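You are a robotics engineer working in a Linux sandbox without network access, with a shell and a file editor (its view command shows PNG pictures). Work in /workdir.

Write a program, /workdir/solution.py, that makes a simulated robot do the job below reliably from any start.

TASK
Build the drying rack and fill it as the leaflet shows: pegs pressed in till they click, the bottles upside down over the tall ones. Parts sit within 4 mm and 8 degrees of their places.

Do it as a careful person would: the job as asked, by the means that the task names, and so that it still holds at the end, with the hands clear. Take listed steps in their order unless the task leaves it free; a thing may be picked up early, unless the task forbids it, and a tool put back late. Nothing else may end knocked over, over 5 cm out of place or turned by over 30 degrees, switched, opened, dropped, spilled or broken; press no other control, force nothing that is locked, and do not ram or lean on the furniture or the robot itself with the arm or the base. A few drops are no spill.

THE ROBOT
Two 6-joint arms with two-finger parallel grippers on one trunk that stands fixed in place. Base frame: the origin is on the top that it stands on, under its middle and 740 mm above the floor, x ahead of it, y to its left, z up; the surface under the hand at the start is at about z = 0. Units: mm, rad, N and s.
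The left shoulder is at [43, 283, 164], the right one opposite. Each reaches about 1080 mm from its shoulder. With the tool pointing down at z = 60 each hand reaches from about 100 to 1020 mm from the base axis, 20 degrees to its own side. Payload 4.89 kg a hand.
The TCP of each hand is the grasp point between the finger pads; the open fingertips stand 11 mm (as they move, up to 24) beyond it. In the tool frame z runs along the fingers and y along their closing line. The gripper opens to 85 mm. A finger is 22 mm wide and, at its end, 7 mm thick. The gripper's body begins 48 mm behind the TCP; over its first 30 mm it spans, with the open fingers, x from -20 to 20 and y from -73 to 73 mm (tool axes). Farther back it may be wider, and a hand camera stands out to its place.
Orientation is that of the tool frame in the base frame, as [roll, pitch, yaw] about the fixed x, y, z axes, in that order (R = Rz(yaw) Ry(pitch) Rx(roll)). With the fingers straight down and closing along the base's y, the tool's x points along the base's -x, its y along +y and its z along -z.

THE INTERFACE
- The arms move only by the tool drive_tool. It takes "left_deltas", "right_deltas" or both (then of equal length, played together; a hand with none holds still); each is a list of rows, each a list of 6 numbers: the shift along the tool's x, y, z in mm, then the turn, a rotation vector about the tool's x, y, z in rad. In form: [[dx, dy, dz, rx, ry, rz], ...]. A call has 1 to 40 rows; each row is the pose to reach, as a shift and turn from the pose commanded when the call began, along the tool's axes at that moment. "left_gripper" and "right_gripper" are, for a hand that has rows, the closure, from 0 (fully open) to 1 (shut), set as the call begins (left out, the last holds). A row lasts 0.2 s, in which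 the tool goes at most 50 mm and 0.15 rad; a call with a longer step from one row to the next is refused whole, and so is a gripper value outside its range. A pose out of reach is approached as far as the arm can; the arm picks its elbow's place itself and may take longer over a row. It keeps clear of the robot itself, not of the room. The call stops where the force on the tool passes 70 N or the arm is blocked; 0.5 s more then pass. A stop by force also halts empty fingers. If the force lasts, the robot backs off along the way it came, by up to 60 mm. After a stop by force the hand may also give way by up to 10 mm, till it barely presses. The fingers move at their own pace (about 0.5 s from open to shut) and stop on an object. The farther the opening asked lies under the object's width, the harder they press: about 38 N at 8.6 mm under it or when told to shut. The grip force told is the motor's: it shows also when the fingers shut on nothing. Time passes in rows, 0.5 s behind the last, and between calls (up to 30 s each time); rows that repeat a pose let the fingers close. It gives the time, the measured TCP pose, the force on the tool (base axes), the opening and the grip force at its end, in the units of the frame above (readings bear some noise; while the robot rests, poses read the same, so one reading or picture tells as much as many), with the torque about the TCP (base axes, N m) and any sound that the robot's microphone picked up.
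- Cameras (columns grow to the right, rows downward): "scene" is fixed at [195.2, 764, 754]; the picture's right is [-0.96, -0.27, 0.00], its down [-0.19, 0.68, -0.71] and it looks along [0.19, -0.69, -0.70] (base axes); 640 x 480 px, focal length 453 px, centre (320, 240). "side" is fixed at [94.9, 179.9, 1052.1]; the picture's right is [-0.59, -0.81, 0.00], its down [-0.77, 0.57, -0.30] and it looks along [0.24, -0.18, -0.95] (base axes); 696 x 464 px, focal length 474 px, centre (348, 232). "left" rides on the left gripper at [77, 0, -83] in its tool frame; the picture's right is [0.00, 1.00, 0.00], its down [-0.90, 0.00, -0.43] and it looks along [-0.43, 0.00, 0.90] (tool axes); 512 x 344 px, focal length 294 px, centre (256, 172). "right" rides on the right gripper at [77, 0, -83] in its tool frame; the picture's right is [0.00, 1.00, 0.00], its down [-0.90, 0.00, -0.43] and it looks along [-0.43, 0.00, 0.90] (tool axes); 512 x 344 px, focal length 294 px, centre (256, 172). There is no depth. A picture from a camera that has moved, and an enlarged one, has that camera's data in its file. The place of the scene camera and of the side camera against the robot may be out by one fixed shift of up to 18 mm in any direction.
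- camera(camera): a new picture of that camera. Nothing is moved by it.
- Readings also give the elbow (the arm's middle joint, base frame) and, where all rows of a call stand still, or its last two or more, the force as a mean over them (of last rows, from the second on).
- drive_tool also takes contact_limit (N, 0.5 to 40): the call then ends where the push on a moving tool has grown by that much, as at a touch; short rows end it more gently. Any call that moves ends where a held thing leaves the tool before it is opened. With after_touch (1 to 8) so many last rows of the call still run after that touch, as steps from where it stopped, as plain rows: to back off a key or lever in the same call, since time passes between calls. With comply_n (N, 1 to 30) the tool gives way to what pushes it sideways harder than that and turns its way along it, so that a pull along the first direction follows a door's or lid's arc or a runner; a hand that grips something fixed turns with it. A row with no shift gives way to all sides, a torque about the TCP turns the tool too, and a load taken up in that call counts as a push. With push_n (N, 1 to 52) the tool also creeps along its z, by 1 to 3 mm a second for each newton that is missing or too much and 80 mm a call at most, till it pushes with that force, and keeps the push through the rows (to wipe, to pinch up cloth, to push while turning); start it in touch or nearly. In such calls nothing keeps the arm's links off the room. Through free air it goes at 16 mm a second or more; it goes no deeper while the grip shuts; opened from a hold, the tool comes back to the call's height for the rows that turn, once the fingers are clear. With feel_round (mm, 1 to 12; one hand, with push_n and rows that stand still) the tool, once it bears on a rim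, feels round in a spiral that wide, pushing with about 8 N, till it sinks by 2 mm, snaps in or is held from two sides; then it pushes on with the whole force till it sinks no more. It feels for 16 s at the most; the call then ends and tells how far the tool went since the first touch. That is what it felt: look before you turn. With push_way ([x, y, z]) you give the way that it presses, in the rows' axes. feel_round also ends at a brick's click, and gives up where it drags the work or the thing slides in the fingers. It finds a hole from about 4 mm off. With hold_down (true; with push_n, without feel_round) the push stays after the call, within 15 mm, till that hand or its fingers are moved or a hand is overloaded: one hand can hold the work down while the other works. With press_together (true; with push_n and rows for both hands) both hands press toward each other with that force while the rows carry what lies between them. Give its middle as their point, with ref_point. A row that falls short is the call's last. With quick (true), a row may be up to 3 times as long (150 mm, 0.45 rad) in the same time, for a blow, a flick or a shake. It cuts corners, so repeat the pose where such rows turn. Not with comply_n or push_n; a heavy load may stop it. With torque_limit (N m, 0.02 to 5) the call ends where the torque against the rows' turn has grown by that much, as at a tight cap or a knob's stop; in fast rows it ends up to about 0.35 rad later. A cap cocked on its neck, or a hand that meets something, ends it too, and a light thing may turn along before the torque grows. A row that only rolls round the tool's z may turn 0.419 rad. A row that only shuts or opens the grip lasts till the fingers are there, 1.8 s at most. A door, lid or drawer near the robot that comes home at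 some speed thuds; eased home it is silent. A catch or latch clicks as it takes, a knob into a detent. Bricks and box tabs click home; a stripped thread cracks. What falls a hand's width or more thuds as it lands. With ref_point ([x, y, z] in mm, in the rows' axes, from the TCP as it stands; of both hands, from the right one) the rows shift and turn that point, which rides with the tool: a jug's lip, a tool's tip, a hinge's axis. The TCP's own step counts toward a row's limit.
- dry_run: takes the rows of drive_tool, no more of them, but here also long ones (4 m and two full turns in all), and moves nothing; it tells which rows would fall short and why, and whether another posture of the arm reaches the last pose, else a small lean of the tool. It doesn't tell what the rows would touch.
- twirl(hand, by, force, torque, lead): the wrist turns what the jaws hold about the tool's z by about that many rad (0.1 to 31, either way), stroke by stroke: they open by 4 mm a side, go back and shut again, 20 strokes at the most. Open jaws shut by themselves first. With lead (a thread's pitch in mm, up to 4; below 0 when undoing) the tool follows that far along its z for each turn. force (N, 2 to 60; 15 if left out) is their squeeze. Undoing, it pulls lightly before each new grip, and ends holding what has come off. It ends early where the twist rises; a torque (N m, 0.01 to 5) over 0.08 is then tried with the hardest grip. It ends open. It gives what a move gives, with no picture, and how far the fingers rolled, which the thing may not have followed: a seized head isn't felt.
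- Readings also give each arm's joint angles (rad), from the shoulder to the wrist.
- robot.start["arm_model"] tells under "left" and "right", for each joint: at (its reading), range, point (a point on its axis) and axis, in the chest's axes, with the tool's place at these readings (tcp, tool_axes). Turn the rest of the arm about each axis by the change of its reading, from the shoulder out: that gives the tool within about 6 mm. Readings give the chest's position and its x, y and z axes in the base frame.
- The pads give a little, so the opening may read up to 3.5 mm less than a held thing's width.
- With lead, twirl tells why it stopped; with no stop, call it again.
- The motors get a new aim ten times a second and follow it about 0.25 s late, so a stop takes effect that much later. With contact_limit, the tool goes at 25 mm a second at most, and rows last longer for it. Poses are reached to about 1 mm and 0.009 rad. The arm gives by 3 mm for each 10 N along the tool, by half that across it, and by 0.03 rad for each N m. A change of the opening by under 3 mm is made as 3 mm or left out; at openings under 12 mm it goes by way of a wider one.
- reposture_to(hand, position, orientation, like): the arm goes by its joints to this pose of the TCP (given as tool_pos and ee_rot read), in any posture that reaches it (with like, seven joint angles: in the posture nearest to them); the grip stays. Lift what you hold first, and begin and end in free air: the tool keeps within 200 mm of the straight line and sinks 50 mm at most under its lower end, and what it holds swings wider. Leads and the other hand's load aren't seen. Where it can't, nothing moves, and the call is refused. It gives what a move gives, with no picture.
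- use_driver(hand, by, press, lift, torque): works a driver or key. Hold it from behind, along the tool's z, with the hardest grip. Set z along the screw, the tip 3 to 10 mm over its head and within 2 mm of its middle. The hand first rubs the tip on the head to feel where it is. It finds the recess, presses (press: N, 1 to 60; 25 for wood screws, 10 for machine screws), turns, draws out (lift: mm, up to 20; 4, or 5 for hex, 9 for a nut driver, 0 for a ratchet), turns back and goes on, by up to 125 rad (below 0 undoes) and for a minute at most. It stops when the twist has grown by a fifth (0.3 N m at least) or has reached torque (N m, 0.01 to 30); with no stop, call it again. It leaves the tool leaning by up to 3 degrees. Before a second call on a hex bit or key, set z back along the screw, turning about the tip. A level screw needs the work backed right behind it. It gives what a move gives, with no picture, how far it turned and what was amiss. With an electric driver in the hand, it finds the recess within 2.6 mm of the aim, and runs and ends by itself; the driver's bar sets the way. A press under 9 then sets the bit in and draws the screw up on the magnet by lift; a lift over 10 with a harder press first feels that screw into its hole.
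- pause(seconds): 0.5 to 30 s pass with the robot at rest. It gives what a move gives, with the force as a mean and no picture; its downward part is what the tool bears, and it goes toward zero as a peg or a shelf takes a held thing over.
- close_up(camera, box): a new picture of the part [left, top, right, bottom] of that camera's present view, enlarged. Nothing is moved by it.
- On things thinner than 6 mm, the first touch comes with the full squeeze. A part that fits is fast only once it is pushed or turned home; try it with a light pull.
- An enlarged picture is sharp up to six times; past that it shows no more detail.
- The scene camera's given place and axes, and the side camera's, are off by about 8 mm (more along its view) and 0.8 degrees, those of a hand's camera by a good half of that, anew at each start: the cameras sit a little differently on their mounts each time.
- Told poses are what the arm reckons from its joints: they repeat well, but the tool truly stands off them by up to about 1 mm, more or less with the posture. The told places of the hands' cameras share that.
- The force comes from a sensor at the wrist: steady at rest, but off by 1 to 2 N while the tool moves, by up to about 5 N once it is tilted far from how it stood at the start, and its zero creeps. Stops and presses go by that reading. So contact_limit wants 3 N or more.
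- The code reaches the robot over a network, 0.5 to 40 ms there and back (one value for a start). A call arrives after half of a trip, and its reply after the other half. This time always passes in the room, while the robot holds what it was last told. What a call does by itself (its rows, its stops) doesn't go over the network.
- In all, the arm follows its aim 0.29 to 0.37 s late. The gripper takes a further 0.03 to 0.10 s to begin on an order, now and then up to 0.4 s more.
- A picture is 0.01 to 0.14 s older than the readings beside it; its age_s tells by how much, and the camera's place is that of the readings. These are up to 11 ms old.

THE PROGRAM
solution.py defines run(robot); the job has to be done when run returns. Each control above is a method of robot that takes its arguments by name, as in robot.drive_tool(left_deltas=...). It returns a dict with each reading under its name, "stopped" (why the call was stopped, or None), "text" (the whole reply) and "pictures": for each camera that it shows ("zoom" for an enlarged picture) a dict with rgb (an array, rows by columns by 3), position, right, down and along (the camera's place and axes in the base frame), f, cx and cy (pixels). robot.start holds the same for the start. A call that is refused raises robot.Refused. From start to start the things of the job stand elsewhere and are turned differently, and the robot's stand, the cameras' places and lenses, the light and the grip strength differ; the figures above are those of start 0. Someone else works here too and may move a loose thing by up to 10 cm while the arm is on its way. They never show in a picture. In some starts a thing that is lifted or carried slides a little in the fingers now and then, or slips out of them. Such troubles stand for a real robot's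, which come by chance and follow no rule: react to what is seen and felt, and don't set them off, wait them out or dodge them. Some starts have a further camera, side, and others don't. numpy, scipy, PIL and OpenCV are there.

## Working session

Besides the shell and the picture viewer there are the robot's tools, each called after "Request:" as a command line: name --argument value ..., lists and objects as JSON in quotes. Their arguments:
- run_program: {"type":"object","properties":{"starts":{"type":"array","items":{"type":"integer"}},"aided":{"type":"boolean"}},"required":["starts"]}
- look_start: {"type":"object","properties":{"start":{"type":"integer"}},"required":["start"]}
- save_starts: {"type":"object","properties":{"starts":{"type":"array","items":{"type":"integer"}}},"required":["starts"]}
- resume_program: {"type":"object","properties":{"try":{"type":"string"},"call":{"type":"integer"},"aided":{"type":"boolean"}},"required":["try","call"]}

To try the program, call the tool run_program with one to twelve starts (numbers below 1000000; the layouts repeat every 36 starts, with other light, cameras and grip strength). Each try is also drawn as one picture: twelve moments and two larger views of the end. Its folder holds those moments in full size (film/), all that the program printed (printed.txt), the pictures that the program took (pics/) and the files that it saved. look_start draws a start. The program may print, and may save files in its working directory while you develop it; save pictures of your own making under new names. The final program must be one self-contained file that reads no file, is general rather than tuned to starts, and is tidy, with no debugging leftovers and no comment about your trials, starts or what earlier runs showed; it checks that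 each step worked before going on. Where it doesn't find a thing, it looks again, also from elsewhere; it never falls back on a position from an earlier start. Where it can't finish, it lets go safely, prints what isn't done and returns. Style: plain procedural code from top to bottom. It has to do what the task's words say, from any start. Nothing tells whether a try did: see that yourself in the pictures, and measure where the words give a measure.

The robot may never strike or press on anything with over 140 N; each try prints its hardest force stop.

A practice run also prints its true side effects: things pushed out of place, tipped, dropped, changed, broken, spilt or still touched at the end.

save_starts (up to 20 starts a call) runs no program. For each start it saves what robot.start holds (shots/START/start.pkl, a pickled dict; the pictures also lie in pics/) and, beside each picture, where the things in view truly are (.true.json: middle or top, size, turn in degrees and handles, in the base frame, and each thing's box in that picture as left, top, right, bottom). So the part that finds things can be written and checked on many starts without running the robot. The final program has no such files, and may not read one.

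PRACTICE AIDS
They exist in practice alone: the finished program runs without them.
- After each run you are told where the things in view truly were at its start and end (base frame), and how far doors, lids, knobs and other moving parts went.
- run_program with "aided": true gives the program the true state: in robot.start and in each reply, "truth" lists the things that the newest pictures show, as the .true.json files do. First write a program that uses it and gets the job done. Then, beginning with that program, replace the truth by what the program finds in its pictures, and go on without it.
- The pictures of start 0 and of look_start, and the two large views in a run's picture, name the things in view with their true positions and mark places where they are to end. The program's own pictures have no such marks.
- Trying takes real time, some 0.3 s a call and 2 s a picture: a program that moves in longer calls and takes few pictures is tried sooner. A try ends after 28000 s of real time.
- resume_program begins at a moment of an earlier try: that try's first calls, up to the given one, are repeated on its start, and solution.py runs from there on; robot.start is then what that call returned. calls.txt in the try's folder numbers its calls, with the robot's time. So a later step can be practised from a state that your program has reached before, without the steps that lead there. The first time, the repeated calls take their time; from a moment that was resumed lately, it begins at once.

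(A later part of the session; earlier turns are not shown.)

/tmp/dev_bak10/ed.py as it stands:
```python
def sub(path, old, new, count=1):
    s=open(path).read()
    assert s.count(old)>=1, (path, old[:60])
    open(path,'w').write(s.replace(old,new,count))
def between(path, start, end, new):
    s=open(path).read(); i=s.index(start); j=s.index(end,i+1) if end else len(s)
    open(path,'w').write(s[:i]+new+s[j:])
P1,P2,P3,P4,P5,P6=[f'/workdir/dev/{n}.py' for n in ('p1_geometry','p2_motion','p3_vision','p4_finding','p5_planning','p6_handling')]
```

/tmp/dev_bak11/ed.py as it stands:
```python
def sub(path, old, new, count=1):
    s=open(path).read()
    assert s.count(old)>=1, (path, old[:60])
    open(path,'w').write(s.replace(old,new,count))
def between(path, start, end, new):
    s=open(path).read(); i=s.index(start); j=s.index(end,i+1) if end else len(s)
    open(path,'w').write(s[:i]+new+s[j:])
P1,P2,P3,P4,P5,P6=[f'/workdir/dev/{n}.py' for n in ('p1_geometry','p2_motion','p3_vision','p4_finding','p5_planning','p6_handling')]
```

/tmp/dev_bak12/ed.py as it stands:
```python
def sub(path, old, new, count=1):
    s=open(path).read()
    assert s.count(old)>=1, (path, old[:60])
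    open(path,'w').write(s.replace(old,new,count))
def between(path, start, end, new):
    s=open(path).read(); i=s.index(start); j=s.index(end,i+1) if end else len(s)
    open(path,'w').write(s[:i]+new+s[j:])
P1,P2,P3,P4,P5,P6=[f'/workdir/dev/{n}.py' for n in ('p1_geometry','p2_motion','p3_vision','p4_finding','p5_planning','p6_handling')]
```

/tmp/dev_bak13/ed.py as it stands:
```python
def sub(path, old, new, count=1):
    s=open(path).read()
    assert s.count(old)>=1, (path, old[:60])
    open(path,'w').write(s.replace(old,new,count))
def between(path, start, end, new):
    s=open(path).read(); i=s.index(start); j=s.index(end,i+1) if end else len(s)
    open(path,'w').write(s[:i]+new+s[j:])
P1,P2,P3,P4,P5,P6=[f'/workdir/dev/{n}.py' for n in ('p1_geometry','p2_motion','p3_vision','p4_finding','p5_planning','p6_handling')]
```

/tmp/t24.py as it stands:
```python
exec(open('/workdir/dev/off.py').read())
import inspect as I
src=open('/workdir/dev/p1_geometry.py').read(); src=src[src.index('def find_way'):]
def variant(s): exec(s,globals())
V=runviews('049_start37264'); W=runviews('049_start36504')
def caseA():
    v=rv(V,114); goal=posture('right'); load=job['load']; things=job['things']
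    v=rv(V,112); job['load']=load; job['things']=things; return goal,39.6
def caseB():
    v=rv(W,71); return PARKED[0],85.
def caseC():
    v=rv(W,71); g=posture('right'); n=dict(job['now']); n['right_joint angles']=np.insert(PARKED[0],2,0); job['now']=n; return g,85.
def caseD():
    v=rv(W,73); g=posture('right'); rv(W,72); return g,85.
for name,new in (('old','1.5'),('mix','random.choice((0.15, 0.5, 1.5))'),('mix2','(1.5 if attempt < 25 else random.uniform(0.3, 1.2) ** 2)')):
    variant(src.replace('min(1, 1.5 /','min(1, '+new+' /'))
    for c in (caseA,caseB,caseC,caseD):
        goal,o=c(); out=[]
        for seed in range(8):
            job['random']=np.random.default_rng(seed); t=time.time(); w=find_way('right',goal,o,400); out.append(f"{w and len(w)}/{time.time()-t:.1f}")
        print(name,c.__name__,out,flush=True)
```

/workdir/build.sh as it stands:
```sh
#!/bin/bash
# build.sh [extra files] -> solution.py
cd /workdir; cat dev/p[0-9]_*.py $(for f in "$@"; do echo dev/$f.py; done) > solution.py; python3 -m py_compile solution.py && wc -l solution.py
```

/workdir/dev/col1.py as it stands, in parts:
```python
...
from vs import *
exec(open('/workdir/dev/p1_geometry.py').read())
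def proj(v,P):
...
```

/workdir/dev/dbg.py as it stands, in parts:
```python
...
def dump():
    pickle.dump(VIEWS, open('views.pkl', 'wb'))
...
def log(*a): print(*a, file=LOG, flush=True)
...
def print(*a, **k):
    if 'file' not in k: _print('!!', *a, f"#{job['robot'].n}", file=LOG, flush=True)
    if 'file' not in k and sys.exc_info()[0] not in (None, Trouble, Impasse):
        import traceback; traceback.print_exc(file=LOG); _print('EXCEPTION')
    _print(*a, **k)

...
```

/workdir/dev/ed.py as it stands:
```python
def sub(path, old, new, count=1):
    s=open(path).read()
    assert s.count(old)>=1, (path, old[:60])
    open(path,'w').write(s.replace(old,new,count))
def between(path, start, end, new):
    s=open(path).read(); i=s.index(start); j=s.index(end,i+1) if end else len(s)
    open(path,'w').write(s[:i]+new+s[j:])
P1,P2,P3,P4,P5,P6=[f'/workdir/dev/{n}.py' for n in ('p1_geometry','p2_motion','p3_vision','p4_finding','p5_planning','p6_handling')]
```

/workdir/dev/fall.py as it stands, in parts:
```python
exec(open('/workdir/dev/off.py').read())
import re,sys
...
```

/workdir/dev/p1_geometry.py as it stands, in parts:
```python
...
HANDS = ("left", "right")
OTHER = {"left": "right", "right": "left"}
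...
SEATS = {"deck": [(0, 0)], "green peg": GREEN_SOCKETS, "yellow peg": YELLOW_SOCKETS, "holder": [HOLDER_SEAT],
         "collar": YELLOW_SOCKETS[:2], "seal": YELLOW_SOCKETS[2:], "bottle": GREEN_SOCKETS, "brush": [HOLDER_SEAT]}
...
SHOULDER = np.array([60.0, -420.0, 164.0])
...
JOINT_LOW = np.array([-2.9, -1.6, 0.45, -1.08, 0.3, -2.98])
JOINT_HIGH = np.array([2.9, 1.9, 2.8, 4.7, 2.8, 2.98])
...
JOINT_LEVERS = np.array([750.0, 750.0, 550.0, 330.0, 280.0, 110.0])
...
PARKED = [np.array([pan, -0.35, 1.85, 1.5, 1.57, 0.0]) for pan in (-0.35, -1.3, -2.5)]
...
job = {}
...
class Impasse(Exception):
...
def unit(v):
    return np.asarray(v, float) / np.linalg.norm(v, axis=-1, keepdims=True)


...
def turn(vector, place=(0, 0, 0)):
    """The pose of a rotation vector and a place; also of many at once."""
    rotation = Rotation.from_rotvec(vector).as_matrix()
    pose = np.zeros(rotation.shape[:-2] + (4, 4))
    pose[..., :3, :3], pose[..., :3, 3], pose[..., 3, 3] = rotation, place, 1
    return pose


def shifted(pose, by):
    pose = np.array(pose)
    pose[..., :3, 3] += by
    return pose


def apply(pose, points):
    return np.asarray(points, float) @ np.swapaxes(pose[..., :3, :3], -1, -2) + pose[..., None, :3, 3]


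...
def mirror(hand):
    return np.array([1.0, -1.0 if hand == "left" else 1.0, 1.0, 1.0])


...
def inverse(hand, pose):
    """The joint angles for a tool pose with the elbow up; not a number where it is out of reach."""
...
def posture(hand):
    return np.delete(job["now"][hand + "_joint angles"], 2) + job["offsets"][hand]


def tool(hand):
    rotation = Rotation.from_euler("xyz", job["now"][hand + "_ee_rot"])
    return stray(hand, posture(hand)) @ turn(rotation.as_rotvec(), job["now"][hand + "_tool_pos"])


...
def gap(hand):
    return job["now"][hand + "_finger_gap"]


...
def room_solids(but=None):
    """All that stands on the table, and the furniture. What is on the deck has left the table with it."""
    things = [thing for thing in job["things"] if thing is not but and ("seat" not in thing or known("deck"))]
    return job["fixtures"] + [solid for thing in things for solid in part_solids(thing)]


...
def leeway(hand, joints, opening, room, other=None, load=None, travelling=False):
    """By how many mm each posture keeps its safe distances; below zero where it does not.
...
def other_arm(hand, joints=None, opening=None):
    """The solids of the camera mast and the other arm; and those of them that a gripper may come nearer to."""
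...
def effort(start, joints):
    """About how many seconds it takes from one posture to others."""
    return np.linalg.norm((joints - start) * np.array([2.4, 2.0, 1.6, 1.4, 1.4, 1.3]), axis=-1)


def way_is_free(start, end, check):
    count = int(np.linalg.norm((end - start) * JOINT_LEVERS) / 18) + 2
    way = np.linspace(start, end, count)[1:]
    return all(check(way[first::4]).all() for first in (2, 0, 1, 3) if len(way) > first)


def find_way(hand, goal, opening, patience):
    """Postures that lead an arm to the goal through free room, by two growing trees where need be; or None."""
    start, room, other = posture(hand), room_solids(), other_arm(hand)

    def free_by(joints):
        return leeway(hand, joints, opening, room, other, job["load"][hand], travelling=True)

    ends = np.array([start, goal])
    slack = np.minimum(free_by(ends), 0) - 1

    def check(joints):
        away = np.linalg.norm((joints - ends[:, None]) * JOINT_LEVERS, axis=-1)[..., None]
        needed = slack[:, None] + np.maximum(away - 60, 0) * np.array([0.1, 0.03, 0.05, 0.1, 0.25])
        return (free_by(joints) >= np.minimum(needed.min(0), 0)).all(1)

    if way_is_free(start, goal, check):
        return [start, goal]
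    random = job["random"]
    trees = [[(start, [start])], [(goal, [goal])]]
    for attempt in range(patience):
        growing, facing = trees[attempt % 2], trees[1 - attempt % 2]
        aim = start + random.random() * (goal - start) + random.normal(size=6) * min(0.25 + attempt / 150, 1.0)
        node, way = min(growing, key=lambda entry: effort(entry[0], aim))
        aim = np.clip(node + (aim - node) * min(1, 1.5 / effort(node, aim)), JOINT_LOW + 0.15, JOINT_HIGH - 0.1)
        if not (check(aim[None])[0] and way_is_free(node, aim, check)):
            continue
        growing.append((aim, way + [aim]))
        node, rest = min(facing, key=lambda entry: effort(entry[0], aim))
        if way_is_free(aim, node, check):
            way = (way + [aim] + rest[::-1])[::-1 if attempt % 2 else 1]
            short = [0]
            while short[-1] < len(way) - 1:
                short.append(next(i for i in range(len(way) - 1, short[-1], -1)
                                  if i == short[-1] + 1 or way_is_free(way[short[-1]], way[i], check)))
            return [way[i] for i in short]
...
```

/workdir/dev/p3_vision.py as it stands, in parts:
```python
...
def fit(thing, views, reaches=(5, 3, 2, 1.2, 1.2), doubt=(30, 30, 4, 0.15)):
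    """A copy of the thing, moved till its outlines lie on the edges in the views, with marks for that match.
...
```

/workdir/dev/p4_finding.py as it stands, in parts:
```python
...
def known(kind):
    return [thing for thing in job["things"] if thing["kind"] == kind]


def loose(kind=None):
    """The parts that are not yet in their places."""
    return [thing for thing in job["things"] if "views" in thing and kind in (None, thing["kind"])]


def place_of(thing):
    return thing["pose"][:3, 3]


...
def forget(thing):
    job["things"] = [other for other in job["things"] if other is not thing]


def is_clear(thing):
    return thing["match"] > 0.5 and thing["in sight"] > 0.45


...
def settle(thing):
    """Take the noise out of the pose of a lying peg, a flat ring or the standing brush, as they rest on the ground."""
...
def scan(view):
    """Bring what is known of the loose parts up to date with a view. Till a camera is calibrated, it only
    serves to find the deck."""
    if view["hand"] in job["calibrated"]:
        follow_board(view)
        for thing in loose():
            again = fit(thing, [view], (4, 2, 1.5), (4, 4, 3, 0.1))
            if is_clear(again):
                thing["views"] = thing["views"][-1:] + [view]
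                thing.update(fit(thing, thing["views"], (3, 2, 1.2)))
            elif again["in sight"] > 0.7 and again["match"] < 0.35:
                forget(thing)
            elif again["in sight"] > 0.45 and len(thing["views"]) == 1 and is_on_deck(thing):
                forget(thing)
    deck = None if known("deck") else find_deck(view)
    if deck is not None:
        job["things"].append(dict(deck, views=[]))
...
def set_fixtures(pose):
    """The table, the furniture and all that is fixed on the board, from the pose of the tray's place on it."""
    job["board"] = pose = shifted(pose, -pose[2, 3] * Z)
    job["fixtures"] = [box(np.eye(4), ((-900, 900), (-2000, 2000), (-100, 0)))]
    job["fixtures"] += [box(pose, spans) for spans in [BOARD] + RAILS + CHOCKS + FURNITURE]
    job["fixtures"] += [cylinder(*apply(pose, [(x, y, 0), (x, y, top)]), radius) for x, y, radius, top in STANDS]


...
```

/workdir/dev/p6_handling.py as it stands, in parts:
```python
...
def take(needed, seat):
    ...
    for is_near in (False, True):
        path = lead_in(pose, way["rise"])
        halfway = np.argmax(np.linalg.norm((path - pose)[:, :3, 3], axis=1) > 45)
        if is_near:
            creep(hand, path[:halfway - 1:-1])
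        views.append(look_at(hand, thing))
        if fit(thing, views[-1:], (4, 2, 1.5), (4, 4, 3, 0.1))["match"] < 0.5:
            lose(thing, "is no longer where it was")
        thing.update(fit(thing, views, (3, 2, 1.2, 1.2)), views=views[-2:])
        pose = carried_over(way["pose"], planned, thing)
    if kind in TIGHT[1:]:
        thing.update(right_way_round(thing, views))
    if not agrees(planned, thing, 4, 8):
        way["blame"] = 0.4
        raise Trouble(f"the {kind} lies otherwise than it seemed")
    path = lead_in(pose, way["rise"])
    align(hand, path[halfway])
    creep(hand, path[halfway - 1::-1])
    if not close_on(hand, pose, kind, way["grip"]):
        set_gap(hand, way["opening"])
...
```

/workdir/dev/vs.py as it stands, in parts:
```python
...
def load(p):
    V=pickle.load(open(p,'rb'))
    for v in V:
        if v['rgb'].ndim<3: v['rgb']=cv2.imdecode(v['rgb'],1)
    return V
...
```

```bash
cd /workdir && cat > /tmp/t25.py <<'EOF'
s=open('/tmp/t24.py').read(); exec(s[:s.index('for name,new')])
a=src.index('        aim = start + random'); b=src.index('        if not (check(aim')
V1='''        aim = start + random.random() * (goal - start) + random.normal(size=6) * min(0.25 + attempt / 150, 1.0)
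        if attempt > 25 and attempt % 4 < 2:
            aim = growing[random.integers(len(growing))][0] + random.normal(size=6) * SPREAD
        node, way = min(growing, key=lambda entry: effort(entry[0], aim))
        aim = np.clip(node + (aim - node) * min(1, (1.5 if attempt < 25 else random.uniform(0.3, 1.2) ** 2) / effort(node, aim)), JOINT_LOW + 0.15, JOINT_HIGH - 0.1)
'''
for name,new,pat in (('mix2 1600',V1.replace('attempt > 25 and','False and'),1600),('est.3',V1.replace('SPREAD','0.3'),800),('estlev',V1.replace('SPREAD','120/JOINT_LEVERS'),800)):
    variant(src[:a]+new+src[b:])
    for c in (caseA,caseB,caseC,caseD):
        goal,o=c(); out=[]
        for seed in range(8):
            job['random']=np.random.default_rng(seed); t=time.time(); w=find_way('right',goal,o,pat); out.append(f"{w and len(w)}/{time.time()-t:.1f}")
        print(name,c.__name__,out,flush=True)
goal,o=caseB(); print(posture('right'),posture('left'),tool('right')[:3,3]); print(leeway('right',np.linspace(posture('right'),goal,12),o,room_solids(),other_arm('right'),None,True))
EOF
python3 /tmp/t25.py
```

```text
mix2 1600 caseA ['4/0.7', '4/0.3', '3/0.2', '4/0.6', '3/0.2', '4/0.3', '4/0.1', '4/0.1']
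mix2 1600 caseB ['None/5.3', 'None/6.0', 'None/5.2', '3/0.5', '4/1.9', '4/2.1', 'None/4.9', 'None/5.1']
mix2 1600 caseC ['None/5.0', 'None/5.2', '4/4.6', '5/0.4', '5/3.8', '4/1.7', 'None/5.4', 'None/5.1']
mix2 1600 caseD ['5/3.2', '5/0.4', '6/0.2', 'None/4.7', '5/0.8', 'None/3.6', '5/1.3', 'None/3.9']
est.3 caseA ['5/1.0', '4/0.7', '4/0.4', '4/0.2', '4/0.3', '6/0.8', '4/0.1', '4/0.7']
est.3 caseB ['None/2.9', 'None/3.0', 'None/2.9', 'None/3.1', '4/1.5', 'None/3.0', 'None/2.9', 'None/2.9']
est.3 caseC ['3/0.5', 'None/3.0', '4/0.8', '5/0.6', 'None/2.8', 'None/2.9', 'None/3.1', 'None/3.1']
est.3 caseD ['4/1.4', '5/0.7', 'None/2.5', '6/1.0', 'None/2.2', 'None/2.5', 'None/2.6', 'None/2.5']
estlev caseA ['4/0.9', '4/0.7', '4/0.3', '4/0.3', '4/0.4', '4/0.9', '4/0.1', '4/0.8']
estlev caseB ['None/3.2', 'None/3.7', 'None/3.1', '4/1.3', '4/1.4', 'None/3.3', 'None/3.1', 'None/3.3']
estlev caseC ['None/3.1', 'None/3.1', '4/2.0', '4/0.6', 'None/3.1', 'None/3.1', '4/1.1', '4/2.9']
estlev caseD ['5/1.5', '4/1.1', 'None/2.4', '4/1.0', '4/0.7', 'None/2.5', '4/0.3', 'None/2.3']
[ 1.13  1.08  0.46  1.1   1.28 -2.6 ] [-0.35 -0.35  1.85  1.5   1.57  0.  ] [200.5 352.4 122.5]
[[ 83.18  24.25  12.36  26.35 -27.06]
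 [ 85.   121.14 -22.83 -36.12  14.94]
 [ 85.   119.32  28.06  20.74  54.46]
 [ 85.   117.47 126.89 118.62  91.14]
 [ 85.   115.6  180.37 176.48 124.32]
 [ 66.55 107.91 182.43 166.3  153.3 ]
 [ 65.07  98.83 175.96 159.44 177.35]
 [ 57.12  93.27 173.43 156.23 195.62]
 [ 44.76  91.71 174.98 156.86 207.17]
 [ 19.71  94.19 180.51 161.29 212.49]
 [ 10.97 100.27 173.48 169.28 211.2 ]
 [ 23.31 101.79 140.17 180.25 203.04]]
```

```bash
cd /workdir && cat > /tmp/t25.py <<'EOF'
s=open('/tmp/t24.py').read(); exec(s[:s.index('for name,new')])
a=src.index('        aim = start + random'); b=src.index('        if not (check(aim')
V1='''        aim = start + random.random(6) * (goal - start) + random.normal(size=6) * SPREAD
        node, way = min(growing, key=lambda entry: effort(entry[0], aim))
        aim = np.clip(node + (aim - node) * min(1, STRIDE / effort(node, aim)), JOINT_LOW + 0.15, JOINT_HIGH - 0.1)
'''
for sp,st in (('min(0.25 + attempt / 150, 1.0) * random.random()','1.5'),('min(0.25 + attempt / 150, 1.0) * random.random()','random.uniform(0.3, 1.4) ** 2'),('(0.1 + attempt % 100 / 100)','random.uniform(0.3, 1.4) ** 2')):
    variant(src[:a]+V1.replace('SPREAD',sp).replace('STRIDE',st)+src[b:]); print(sp,st)
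    for c in (caseA,caseB,caseC,caseD):
        goal,o=c(); out=[]
        for seed in range(8):
            job['random']=np.random.default_rng(seed); t=time.time(); w=find_way('right',goal,o,400); out.append(f"{w and len(w)}/{time.time()-t:.1f}")
        print(c.__name__,out,flush=True)
        if w and c is not caseA: print(np.array(w))
EOF
python3 /tmp/t25.py; sed -n 225,250p runs/049_start36504/log.txt | cut -c1-160 | uniq -c
```

```text
min(0.25 + attempt / 150, 1.0) * random.random() 1.5
caseA ['None/0.9', 'None/0.9', 'None/0.9', 'None/0.9', 'None/0.8', 'None/0.9', 'None/0.9', 'None/0.8']
caseB ['None/1.1', 'None/1.1', 'None/1.1', 'None/1.2', 'None/1.1', 'None/1.2', 'None/1.1', 'None/1.1']
caseC ['None/1.2', 'None/1.1', 'None/1.2', 'None/1.0', 'None/1.2', 'None/1.1', 'None/1.0', 'None/1.1']
caseD ['None/0.7', '5/0.2', 'None/0.6', '4/0.1', '4/0.5', '5/0.4', '4/0.7', '4/0.4']
[[ 1.13  1.08  0.46  1.1   1.28 -2.6 ]
 [ 1.18  0.88  0.74  1.72  1.22 -1.8 ]
 [ 1.01  0.4   1.42  2.06  1.42 -1.5 ]
 [ 1.05  0.45  1.86  2.7   1.09 -0.86]]
min(0.25 + attempt / 150, 1.0) * random.random() random.uniform(0.3, 1.4) ** 2
caseA ['4/0.3', '5/0.2', '4/0.1', '4/0.2', '4/0.4', '4/0.2', '4/0.1', '4/0.4']
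caseB ['None/1.2', 'None/1.2', 'None/1.2', 'None/1.2', 'None/1.1', 'None/1.3', 'None/1.1', 'None/1.0']
caseC ['None/1.2', 'None/1.1', 'None/1.0', 'None/1.1', 'None/1.2', 'None/1.2', 'None/1.2', 'None/1.4']
caseD ['4/0.6', '4/0.1', '4/0.2', 'None/0.7', 'None/0.6', '5/0.6', '4/0.3', 'None/0.7']
(0.1 + attempt % 100 / 100) random.uniform(0.3, 1.4) ** 2
caseA ['3/0.2', '4/0.8', '4/0.2', '5/0.8', '4/0.3', '5/0.2', '4/0.2', '4/0.3']
caseB ['None/1.2', 'None/1.2', 'None/1.2', 'None/1.2', 'None/1.3', 'None/1.2', 'None/1.2', 'None/1.2']
caseC ['None/1.2', 'None/1.2', 'None/1.3', 'None/1.2', 'None/1.3', 'None/1.3', 'None/1.1', 'None/1.2']
caseD ['None/0.8', 'None/0.8', '5/0.7', '4/1.0', '5/0.6', '7/0.5', '5/0.9', 'None/1.0']
      2    no way right patience 400
      1    detour right n4 effort 8.0/6.1 top 349 back 172 patience 400 load None
      1   scan v73 right {'yellow peg': 3, 'holder': 1, 'collar': 2, 'seal': 2, 'bottle': 3, 'brush': 1}
      1    fit take yellow peg v[74] [140.35 318.5    6.22] d[-0.11  0.21 -0.28] 0.2deg m0.91 s1.00 
      1    fit take yellow peg v[71, 72, 74] [140.42 318.29   6.46] d[-0.03 -0.   -0.04] 0.1deg m0.88 s1.00 
      1    fit take yellow peg v[75] [140.52 318.8    6.41] d[ 0.1   0.51 -0.05] 0.0deg m0.94 s1.00 
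      1    fit take yellow peg v[71, 72, 74, 75] [140.56 318.37   6.59] d[0.13 0.09 0.14] 0.1deg m0.89 s1.00 
      1    close right True err [ 0.26 -0.37 -0.6 ] gap 13.3 grip 30.0 F [-0.2, 1.3, -2.2]
      1 hand_over ['right'] #453 t574
      1    detour right n3 effort 4.0/4.0 top 253 back 164 patience 400 load yellow peg
      1    fit find_in_hand yellow peg v[76, 77] [364.6   80.02 252.95] d[ 0.08 -1.09  0.15] 1.2deg m0.76 s0.69 
      1    close left True err [ 0.19  0.54 -0.78] gap 12.9 grip 29.9 F [-2.4, 0.0, 1.2]
      1 put ['left', (-42, 27)] #467 t602
      1    fit check_grip yellow peg v[78] [289.35 149.62 151.84] d[-0.28  0.09  0.09] 0.2deg m0.89 s0.50 
      1    fit refit_deck deck v[79] [320.16  79.8   23.63] d[0.06 1.33 0.01] 0.0deg m0.83 s0.77 
      1    aim [280.88 116.68  67.83] [281.1 116.8  92.7] [-0.9 -0.3  1.5]
      1    #479 left {'contact_limit': 5.0} pos [280.8 116.7  75.2] F [-0.6 -0.4  1.7] gap 12.9 grip 29.8 | stopped in row 7 (left hand): touch
      1    #480 left {'push_n': 10} pos [281.  117.2  74.9] F [-2.   0.2  9.4] gap 12.9 grip 30.4 | 
      1    #481 left {'push_n': 10} pos [280.9 117.2  74.7] F [-0.4  0.  10.6] gap 12.9 grip 30.3 | 
      1    #482 left {'push_n': 14} pos [280.2 117.   73.7] F [-0.4  0.2 11.7] gap 12.9 grip 29.8 | 
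      1    #483 left {'push_n': 17} pos [280.5 117.   72.8] F [-0.8 -0.2 16. ] gap 12.9 grip 29.9 | 
      1    #484 left {'push_n': 24} pos [280.  116.9  69.1] F [ 0.4 -0.1 14.8] gap 12.9 grip 29.9 | heard: snap
      1    #485 left {'push_n': 14} pos [280.1 116.8  68.9] F [-1.4 -0.2 13.5] gap 12.9 grip 30.2 | 
      1    #486 left {'push_n': 3} pos [280.1 117.4  69. ] F [-1.  -0.7  2.3] gap 12.9 grip 29.7 | 
      1    let go at [277.54 107.61  48.78] tilt 0.2 lean 30 F [-1.0, -0.7, 2.3]
```

```bash
cd /workdir && cat > /tmp/t25.py <<'EOF'
s=open('/tmp/t24.py').read(); exec(s[:s.index('for name,new')])
goal,o=caseB(); q=posture('right'); T=tool('right'); print(T)
for d in ((0,-1,0),(0.3,-1,0),(0.3,-1,0.3),(1,0,0),(0,0,1)):
    J=inverse('right',np.array([shifted(T,k*unit(d)) for k in range(0,400,50)])); print(d); print(leeway('right',J,o,room_solids(),other_arm('right'),None,True).T.round())
EOF
python3 /tmp/t25.py
```

```text
[[  0.75   0.5   -0.44 200.5 ]
 [  0.43  -0.87  -0.25 352.4 ]
 [ -0.5   -0.    -0.86 122.5 ]
 [  0.     0.     0.     1.  ]]
(0, -1, 0)
[[ 83.  83.  64.  47.  56.  43.  43.  44.]
 [ 23.  37.  65. 102. 119. 118. 110.  91.]
 [ 12.  -4. -19. -23.  -1.  37.  81. 127.]
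 [ 27.  24.  42.  75. 115. 131. 102.  83.]
 [-28. -28. -28. -28. -28. -28. -28. -28.]]
(0.3, -1, 0)
[[ 83.  83.  54.  27.  36.  25.  25.  40.]
 [ 23.  46.  81. 119. 117. 115. 113. 110.]
 [ 12.   8.   7.  19.  44.  80. 121. 166.]
 [ 27.  19.  34.  63.  94. 130. 170. 184.]
 [-28. -28. -28. -28. -28. -28. -28. -28.]]
(0.3, -1, 0.3)
[[ 83.  85.  76.  69.  82.  81.  83.  85.]
 [ 23.  54.  92. 119. 117. 116. 113. 111.]
 [ 12.   3.  -4.  12.  43.  84. 126. 167.]
 [ 27.   6.  10.  36.  74. 109. 150. 193.]
 [-28. -14.   0.  14.  28.  41.  55.  69.]]
(1, 0, 0)
[[ 51.  51.  51.  51.  51.  51.  51.  51.]
 [ 87.  87.  nan  nan  nan  nan  nan  nan]
 [ 47.  47.  47.  47.  47.  47.  47.  47.]
 [ 47.  47.  47.  47.  47.  47.  47.  47.]
 [-28. -28.  nan  nan  nan  nan  nan  nan]]
(0, 0, 1)
[[ 51.  51.  51.  51.  51.  51.  51.  51.]
 [ 87.  87.  nan  nan  nan  nan  nan  nan]
 [ 47.  47.  47.  47.  47.  47.  47.  47.]
 [ 47.  47.  47.  47.  47.  47.  47.  47.]
 [-28.  22.  nan  nan  nan  nan  nan  nan]]
```

```bash
cd /workdir && cat > /tmp/t26.py <<'EOF'
exec(open('/workdir/dev/off.py').read())
# collect postures near the other arm from all recent runs
cases=[]
for r in sorted(glob.glob('/workdir/runs/0[34]*/views.pkl')):
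    if int(r.split('/')[-2][:3])<36: continue
    V=pickle.load(open(r,'rb')); last=None
    for i,v in enumerate(V):
        h=v['hand']; p=np.array(v['now'][h+'_tool_pos']); s=SHOULDER*mirror(OTHER[h])[:3]
        if np.linalg.norm((p-s)[:2])<260 and p[2]>100 and len(v['things'])>5:
            q=np.delete(v['now'][h+'_joint angles'],2)
            if last is None or effort(last,q)>0.3:
                cases.append((r.split('/')[-2],i,{k:v[k] for k in ('hand','now','things','load')})); last=q
pickle.dump(cases,open('/tmp/pockets.pkl','wb')); print(len(cases))
EOF
python3 /tmp/t26.py
cat > /tmp/t27.py <<'EOF'
exec(open('/workdir/dev/off.py').read())
src=open('/workdir/dev/p1_geometry.py').read(); src=src[src.index('def find_way'):]
cases=pickle.load(open('/tmp/pockets.pkl','rb'))
def setup(c):
    v=c[2]; job.update(offsets=dict.fromkeys(HANDS,0),now=v['now'],load=v['load'],things=v['things']); set_fixtures(known('tray')[0]['pose']); return v['hand']
mix=src.replace('min(1, 1.5 /','min(1, (1.5 if attempt < 25 else random.uniform(0.3, 1.2) ** 2) /')
VAR={'old':src,'mix':mix,
 'give':mix.replace('>= np.minimum(needed.min(0), 0))','>= np.minimum(needed.min(0), 0) - attempt * np.array([0.01, 0, 0.025, 0.01, 0.1]))').replace('    if way_is_free(start, goal','    attempt = 0\n    if way_is_free(start, goal')}
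name=sys.argv[1]; exec(VAR[name]); bad=[]; t=time.time()
for k,c in enumerate(cases):
    h=setup(c); n=0
    for seed in range(3):
        job['random']=np.random.default_rng(seed); n+=find_way(h,PARKED[0],gap(h),400) is None
    if n: bad.append((c[0][:3]+c[0][9:],c[1],n))
print(name,sum(b[2] for b in bad),bad,round(time.time()-t))
EOF
nproc; for n in old mix give; do OMP_NUM_THREADS=1 python3 /tmp/t27.py $n & done; wait
```

```text
348
2
old 18 [('03636', 92, 1), ('03640', 100, 1), ('03743', 75, 2), ('03754', 94, 2), ('03821', 59, 3), ('04285', 79, 1), ('04336010', 47, 1), ('04936504', 71, 3), ('04937011', 107, 1), ('04937264', 111, 3)] 191
give 3 [('03636', 92, 1), ('03754', 94, 1), ('04937011', 107, 1)] 194
mix 14 [('03636', 92, 1), ('03743', 75, 1), ('03745', 81, 1), ('03749', 71, 1), ('03754', 94, 2), ('03821', 85, 1), ('03824', 84, 1), ('04019', 72, 1), ('04936504', 71, 3), ('04937011', 107, 1), ('04937264', 111, 1)] 209
```

```bash
cd /workdir && python3 - <<'EOF'
s=open('/tmp/t27.py').read()
s=s.replace("VAR={","VAR={'exit':mix.replace('        growing, facing =','        slack[0] -= (0.01, 0, 0.03, 0.01, 0.15)\\n        growing, facing ='),'exit2':src.replace('min(1, 1.5 /','min(1, random.choice((0.2, 0.6, 1.5, 1.5)) /').replace('        growing, facing =','        slack[0] -= (0.01, 0, 0.03, 0.01, 0.15)\\n        growing, facing ='),")
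open('/tmp/t27.py','w').write(s)
EOF
for n in exit exit2; do OMP_NUM_THREADS=1 python3 /tmp/t27.py $n & done; wait
```

```text
exit 5 [('03636', 92, 2), ('03754', 94, 1), ('03821', 85, 1), ('04937011', 107, 1)] 138
exit2 7 [('03639', 73, 1), ('03754', 94, 1), ('04285', 79, 1), ('04936504', 71, 2), ('04937011', 75, 1), ('04937011', 107, 1)] 142
```

```bash
cd /workdir && python3 - <<'EOF'
import sys; sys.path.insert(0,'/workdir/dev')
from ed import *
sub(P1,'''    """Postures that lead an arm to the goal through free room, by two growing trees where need be; or None."""
''','''    """Postures that lead an arm to the goal through free room, by two growing trees where need be; or None.

    An arm that is hemmed in where it starts may use up a growing part of its safe distances there.
    """
''')
sub(P1,'''        growing, facing = trees[attempt % 2], trees[1 - attempt % 2]
''','''        growing, facing = trees[attempt % 2], trees[1 - attempt % 2]
        stride = 1.5 if attempt < 25 else random.uniform(0.3, 1.2) ** 2
        slack[0] -= (0.01, 0, 0.03, 0.01, 0.1)
''')
sub(P1,'min(1, 1.5 / effort(node, aim))','min(1, stride / effort(node, aim))')
EOF
grep -n -B12 -A30 -m1 "lies otherwise" runs/049_start36278/log.txt | cut -c1-190
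```

```text
49-  scan v30 right {'green peg': 4, 'yellow peg': 4, 'holder': 1, 'collar': 2, 'seal': 2, 'bottle': 3, 'brush': 1}
50-  scan v31 left {'green peg': 4, 'yellow peg': 4, 'holder': 1, 'collar': 2, 'seal': 2, 'bottle': 3, 'brush': 1}
51-checkpoint surveyed call 172 time 144.6
52-take ['green peg', (40, 84)] #172 t145
53-  plan green peg [227.52 -84.48  48.19] z[ 0.07 -0.07  1.  ] m0.93: right put lean 6 pitch 0 grip [0.  0.  6.2] open 20.2
54-  scan v32 right {'green peg': 4, 'yellow peg': 4, 'holder': 1, 'collar': 2, 'seal': 2, 'bottle': 3, 'brush': 1}
55-  plan green peg [232.7  -90.3   54.89] z[ 0.03 -0.02  1.  ] m0.68: right put lean 2 pitch 0 grip [0.  0.  6.2] open 20.2
56-  scan v33 right {'green peg': 4, 'yellow peg': 4, 'holder': 1, 'collar': 2, 'seal': 2, 'bottle': 3, 'brush': 1}
57-   fit take green peg v[34] [228.76 -88.3   50.82] d[-0.4   0.31  1.23] 0.1deg m0.92 s0.96 
58-   fit take green peg v[27, 32, 34] [229.32 -88.54  49.52] d[ 0.16  0.07 -0.07] 0.1deg m0.68 s0.96 
59-   fit take green peg v[35] [228.88 -88.7   50.36] d[-0.43 -0.16  0.84] 0.1deg m0.94 s0.94 
60-   fit take green peg v[27, 32, 34, 35] [229.27 -88.67  49.65] d[-0.05 -0.13  0.13] 0.0deg m0.72 s0.96 
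61:!! Trouble: the green peg lies otherwise than it seemed. #186
62-take ['green peg', (40, 84)] #186 t166
63-  plan green peg [229.27 -88.67  49.64] z[ 0.01 -0.    1.  ] m0.72: right put lean 1 pitch 0 grip [0.  0.  6.2] open 20.2
64-  scan v36 right {'green peg': 4, 'yellow peg': 4, 'holder': 1, 'collar': 2, 'seal': 2, 'bottle': 3, 'brush': 1}
65-  plan green peg [229.57 -89.04  48.64] z[ 0.01 -0.    1.  ] m0.90: right put lean 1 pitch 0 grip [0.  0.  6.2] open 20.2
66-  scan v37 right {'green peg': 4, 'yellow peg': 4, 'holder': 1, 'collar': 2, 'seal': 2, 'bottle': 3, 'brush': 1}
67-  plan green peg [227.85 -89.05  51.26] z[-0. -0.  1.] m0.95: right put lean 0 pitch 0 grip [0.  0.  6.2] open 20.2
68-  scan v38 right {'green peg': 4, 'yellow peg': 4, 'holder': 1, 'collar': 2, 'seal': 2, 'bottle': 3, 'brush': 1}
69-  plan green peg [226.76 -88.97  52.6 ] z[-0.01 -0.01  1.  ] m0.95: right put lean 1 pitch 0 grip [0.  0.  6.2] open 20.2
70-  scan v39 right {'green peg': 4, 'yellow peg': 4, 'holder': 1, 'collar': 2, 'seal': 2, 'bottle': 3, 'brush': 1}
71-  plan green peg [226.46 -88.97  52.85] z[-0.01 -0.01  1.  ] m0.95: right put lean 1 pitch 0 grip [0.  0.  6.2] open 20.2
72-  scan v40 right {'green peg': 4, 'yellow peg': 4, 'holder': 1, 'collar': 2, 'seal': 2, 'bottle': 3, 'brush': 1}
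73-   fit take green peg v[41] [228.56 -89.22  51.31] d[-0.11 -0.18  1.09] 0.2deg m0.93 s0.94 
74-   fit take green peg v[38, 39, 41] [228.75 -89.02  49.96] d[ 0.08  0.02 -0.27] 0.0deg m0.92 s0.94 
75-   fit take green peg v[42] [228.57 -89.62  50.56] d[-0.17 -0.6   0.6 ] 0.3deg m0.89 s0.94 
76-   fit take green peg v[38, 39, 41, 42] [228.94 -89.04  49.62] d[ 0.19 -0.02 -0.34] 0.1deg m0.90 s0.94 
77-!! Trouble: the green peg lies otherwise than it seemed. #214
78-take ['green peg', (40, 84)] #214 t195
79-  plan green peg [228.94 -89.03  49.62] z[ 0.01 -0.    1.  ] m0.90: right put lean 1 pitch 0 grip [0.  0.  6.2] open 20.2
80-  scan v43 right {'green peg': 4, 'yellow peg': 4, 'holder': 1, 'collar': 2, 'seal': 2, 'bottle': 3, 'brush': 1}
81-  plan green peg [229.41 -88.69  48.96] z[0.02 0.   1.  ] m0.88: right put lean 1 pitch 0 grip [0.  0.  6.2] open 20.2
82-  scan v44 right {'green peg': 4, 'yellow peg': 4, 'holder': 1, 'collar': 2, 'seal': 2, 'bottle': 3, 'brush': 1}
83-   fit take green peg v[45] [228.67 -89.23  51.27] d[-0.24 -0.31  1.07] 0.0deg m0.93 s0.96 
84-   fit take green peg v[42, 43, 45] [229.07 -88.9   49.76] d[ 0.16  0.02 -0.44] 0.1deg m0.88 s0.96 
85-   fit take green peg v[46] [228.48 -89.59  50.39] d[-0.59 -0.69  0.64] 0.5deg m0.90 s0.94 
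86-   fit take green peg v[42, 43, 45, 46] [229.07 -88.93  49.5 ] d[ 0.   -0.04 -0.25] 0.0deg m0.88 s0.96 
87-   close right True err [-0.06  0.13 -0.3 ] gap 12.7 grip 34.9 F [0.6, -0.5, 0.9]
88-put ['right', (40, 84)] #234 t222
89-   fit check_grip green peg v[47] [361.82 165.23 182.27] d[-0.07 -0.27 -0.3 ] 0.0deg m0.83 s0.28 
90-   fit refit_deck deck v[48] [318.93  80.82  23.58] d[-2.11 -0.58 -0.01] 0.0deg m0.81 s0.50 
91-   aim [359.36 164.67  73.1 ] [359.9 165.   98.1] [0.7 0.  1.1]
```

```bash
cd /workdir && python3 - <<'EOF'
import sys; sys.path.insert(0,'/workdir/dev')
from ed import *
sub(P4,'''            if is_clear(again):
                thing["views"]''','''            if sum(np.linalg.norm(place_of(other) - place_of(thing)) < 10 for other in loose(thing["kind"])) > 1:
                forget(thing)
            elif is_clear(again):
                thing["views"]''')
EOF
for s in 36278 36757; do awk '/checkpoint 15/,0' runs/049_start$s/log.txt | grep -v detour | cut -c1-170 | head -24; done; awk '/checkpoint 14/,/checkpoint 15/' runs/049_start36504/log.txt | cut -c1-170 | tail -14
```

```text
checkpoint 15 call 935 time 1181.2
take ['brush', (40, -85)] #935 t1181
  plan brush [ 380.08 -251.51   70.  ] z[-0. -0.  1.] m0.72: right put lean 0 pitch 0 grip [ 0.    0.   35.98] open 29.5
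  scan v164 right {'brush': 1}
  plan brush [ 383.16 -253.01   70.  ] z[-0. -0.  1.] m0.71: right put lean 0 pitch 0 grip [ 0.    0.   35.98] open 29.5
  scan v165 right {'brush': 1}
   fit take brush v[166] [ 381.77 -253.29   68.71] d[ 0.5  -0.08 -0.06] 0.6deg m0.82 s0.81 
   fit take brush v[153, 164, 166] [ 382.66 -253.16   68.44] d[ 1.39  0.05 -0.33] 1.3deg m0.70 s0.81 
   fit take brush v[167] [ 382.45 -253.62   68.1 ] d[-0.22 -0.46 -0.33] 0.9deg m0.77 s0.81 
   fit take brush v[153, 164, 166, 167] [ 382.92 -253.32   68.27] d[ 0.25 -0.15 -0.17] 0.2deg m0.70 s0.81 
   close right True err [0.25 0.54 0.54] gap 21.6 grip 34.1 F [0.2, -0.6, 1.1]
put ['right', (40, -85)] #955 t1206
   fit check_grip brush v[168] [357.77  -5.09 206.59] d[-0.62 -0.76 -0.17] 0.9deg m0.89 s0.75 
   fit refit_deck deck v[169] [317.95  82.6   23.37] d[-1.04  1.22 -0.  ] 0.0deg m0.87 s0.27 
   #968 right {'contact_limit': 5.0} pos [358.1  -2.9 124.4] F [ 0.5 -0.6  1.2] gap 21.6 grip 33.8 | stopped in row 18 (right hand): touch
   let go at [358.36  -3.02  88.96] tilt 0.5 lean 0 F [0.5, -0.6, 1.2]
   fit refit_deck deck v[170] [317.82  82.44  23.37] d[-0.13 -0.16 -0.01] 0.0deg m0.83 s0.30 
   fit is_seated brush v[170] [355.91  -5.44  90.43] d[-1.23 -2.62 -0.  ] 0.1deg m0.75 s0.55 
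   seated brush (40, -85) True
checkpoint 16 call 975 time 1231.7
inspect [] #975 t1232
   fit refit_deck deck v[171] [317.83  82.23  23.37] d[ 0.02 -0.21  0.  ] 0.0deg m0.85 s0.20 
   fit is_seated holder v[171] [357.52  -2.34  54.18] d[-0.15  0.48 -0.  ] 0.0deg m0.27 s0.26 
   seated holder (40, -85) False
checkpoint 15 call 877 time 1236.3
take ['brush', (40, -85)] #877 t1236
  plan brush [ 382.92 -356.86   70.  ] z[-0. -0.  1.] m0.74: right put lean 0 pitch 0 grip [ 0.    0.   35.98] open 29.5
  scan v149 right {'brush': 1}
  plan brush [ 382.88 -356.87   70.  ] z[-0. -0.  1.] m0.81: right put lean 0 pitch 0 grip [ 0.    0.   35.98] open 29.5
  scan v150 right {'brush': 1}
   fit take brush v[151] [ 382.83 -356.77   70.72] d[-0.02  0.08  0.35] 0.1deg m0.83 s0.81 
   fit take brush v[132, 149, 151] [ 382.86 -356.8    70.53] d[0.01 0.05 0.17] 0.1deg m0.80 s0.81 
   fit take brush v[152] [ 382.65 -356.75   70.24] d[-0.21  0.05 -0.29] 0.4deg m0.82 s0.81 
   fit take brush v[132, 149, 151, 152] [ 382.85 -356.81   70.54] d[-0.01 -0.    0.  ] 0.0deg m0.81 s0.81 
   close right True err [ 0.21  0.14 -0.28] gap 21.6 grip 26.7 F [-0.2, -0.5, 0.8]
put ['right', (40, -85)] #897 t1262
   fit check_grip brush v[153] [ 363.4  -106.17  205.4 ] d[-0.17  0.14 -0.24] 0.6deg m0.86 s0.70 
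   fit refit_deck deck v[154] [321.75 -21.78  23.85] d[-0.34  0.49  0.01] 0.0deg m0.79 s0.26 
   #910 right {'contact_limit': 5.0} pos [ 363.7 -106.7  127.7] F [-1.  -0.8  2.1] gap 21.6 grip 27.1 | stopped in row 18 (right hand): touch
   let go at [ 363.88 -106.7    91.44] tilt 0.2 lean 1 F [-1.0, -0.8, 2.1]
   fit refit_deck deck v[155] [321.8  -21.69  23.85] d[0.04 0.09 0.01] 0.0deg m0.78 s0.28 
   fit is_seated brush v[155] [ 363.52 -107.33   90.86] d[ 0.22 -1.37  0.01] 0.0deg m0.71 s0.55 
   seated brush (40, -85) True
checkpoint 16 call 917 time 1289.1
inspect [] #917 t1289
   fit refit_deck deck v[156] [322.16 -21.64  23.86] d[0.37 0.05 0.01] 0.0deg m0.82 s0.28 
   fit is_seated holder v[156] [ 364.   -105.16   54.61] d[ 0.51  0.84 -0.  ] 0.0deg m0.26 s0.25 
   seated holder (40, -85) False
hand_over ['right'] #981 t1311
   detour right n3 effort 4.9/4.4 top 360 back 330 patience 400 load bottle
   fit find_in_hand bottle v[167, 168] [ 370.27 -191.48  379.34] d[-0.32  0.24  0.79] 0.7deg m0.72 s0.82 
   close left True err [-0.2   0.4   0.48] gap 42.1 grip 14.3 F [-0.4, 2.5, 1.4]
put ['left', (40, -32)] #993 t1333
   detour left n3 effort 2.7/1.3 top 515 back 176 patience 25 load bottle
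   fit check_grip bottle v[169] [358.79  47.08 201.15] d[ 0.48 -1.19 -0.19] 0.4deg m0.67 s0.41 
   fit refit_deck deck v[170] [319.97  78.65  23.66] d[ 0.18 -0.68  0.01] 0.0deg m0.81 s0.28 
   #1003 left {'contact_limit': 5.0} pos [360.4  45.8 102.1] F [0.5 0.4 1.6] gap 41.7 grip 12.7 | stopped in row 24 (left hand): touch
   let go at [360.27  45.95  81.74] tilt 0.1 lean 0 F [0.5, 0.4, 1.6]
   fit refit_deck deck v[171] [319.83  78.7   23.67] d[-0.14  0.04  0.  ] 0.0deg m0.53 s0.30 
   fit is_seated bottle v[171] [360.61  44.68  79.69] d[ 0.9  -1.88  0.01] 0.0deg m0.75 s1.00 
   seated bottle (40, -32) True
checkpoint 15 call 1010 time 1356.0
```

```bash
cd /workdir && cat > /tmp/t28.py <<'EOF'
import re,glob,numpy as np,collections
np.set_printoptions(suppress=True,precision=2,linewidth=170)
D=collections.defaultdict(list)
vec=lambda l: np.array(re.search(r' d\[([^\]]*)\]',l).group(1).split(),float)
for f in sorted(glob.glob('/workdir/runs/03[6-9]*/log.txt')+glob.glob('/workdir/runs/04*/log.txt')):
    g=None; deck=None
    for l in open(f):
        if l.startswith(('put','inspect','survey','take')): g=None; deck=None
        if 'fit check_grip' in l: g=(l.split()[2],vec(l))
        if 'fit refit_deck' in l: deck=vec(l)
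        if 'fit is_seated' in l and g and deck is not None:
            D[g[0]].append(np.r_[g[1][:2],vec(l)[:2],deck[:2]]); g=None
for k,v in D.items():
    v=np.array(v); a,b=v[:,:2],v[:,2:4]; n=np.linalg.norm(b,axis=1); s=(a*b).sum()/(a*a).sum()
    print(k,len(v),'rms grip',np.sqrt((a**2).sum(1).mean()).round(2),'final',np.sqrt((n**2).mean()).round(2),np.sort(n)[-6:],'slope',s.round(2),'rest',np.sqrt(((b-s*a)**2).sum(1).mean()).round(2),np.sort(np.linalg.norm(b-s*a,axis=1))[-4:])
EOF
python3 /tmp/t28.py; cat > /tmp/t29.py <<'EOF'
exec(open('/workdir/dev/off.py').read())
E=collections.defaultdict(list)
for r in sorted(glob.glob('/workdir/runs/03[6-9]*/views.pkl')+glob.glob('/workdir/runs/040*/views.pkl')):
    V=pickle.load(open(r,'rb')); T=V[-1]['truth']
    if not T or sum('seat' in t for t in V[-1]['things'])<17: continue
    d=[t for t in T if 'deck' in t['name']][0]; P=turn(np.radians(d['yaw']+90)*Z,d['centre']); 
    for t in T:
        k=next((k for k in ('holder','bottle','collar','seal','brush') if k in t['name']),None)
        if k:
            p=apply(np.linalg.inv(P),[t['centre']])[0][:2]; E[k].append(min(np.linalg.norm(p*s-np.array(SEATS[k]),axis=1).min() for s in (1,-1)))
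print(T[0])
for k,v in E.items(): print(k,len(v),np.sqrt(np.mean(np.square(v))).round(2),np.sort(v)[-8:])
EOF
python3 /tmp/t29.py
```

```text
holder 46 rms grip 0.72 final 0.55 [0.73 0.73 0.75 0.79 0.88 1.01] slope 0.23 rest 0.52 [0.8  0.82 0.84 1.12]
collar 92 rms grip 0.56 final 0.86 [1.36 1.46 1.58 1.89 2.19 2.45] slope 0.36 rest 0.83 [1.56 1.79 1.79 2.32]
bottle 135 rms grip 1.14 final 1.05 [2.   2.08 2.08 2.2  2.33 2.38] slope 0.25 rest 1.01 [2.14 2.36 2.41 2.42]
brush 45 rms grip 0.55 final 1.19 [1.6  1.85 1.9  1.97 2.89 3.31] slope 0.63 rest 1.14 [1.74 1.85 2.3  3.14]
{'name': 'white peg deck', 'centre': [319.0, 81.0, 36.0], 'size': [223.0, 143.0, 36.0], 'yaw': -90.0, 'tilt': 0, 'foot_top_z': [18.0, 54.0]}
bottle 84 1.24 [2.   2.   2.24 2.24 2.24 2.24 2.24 2.24]
collar 56 0.95 [1.41 1.41 1.41 1.41 1.43 1.43 1.5  2.71]
seal 56 1.04 [1.41 1.41 1.41 1.41 1.69 2.   2.   2.24]
holder 27 0.77 [1.   1.   1.   1.   1.   1.   1.   1.41]
brush 28 1.32 [1.41 1.41 1.41 1.51 1.64 2.24 2.83 3.16]
```

```bash
cd /workdir && python3 - <<'EOF'
import sys; sys.path.insert(0,'/workdir/dev')
from ed import *
sub(P6,'''        thing.update(fit(thing, views, (3, 2, 1.2, 1.2)), views=views[-2:])
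''','''        thing.update(fit(thing, views, (3, 2, 1.2, 1.2)), views=views[-2:])
        if kind == "brush":
            settle(thing)
''')
EOF
for r in runs/0{1,2}* runs/03[0-5]*; do rm -f $r/cp_*.pkl; rm -rf $r/pics; done; df -h /workdir | tail -1; ./build.sh dbg e7 && python3 -c "print([36*(2000+11*i)+l for i,l in enumerate((5,6,7,8,18,21))])"
```

```text
/dev/vda        252G   39G   44G  47% /
2357 solution.py
[72005, 72402, 72799, 73196, 73602, 74001]
```

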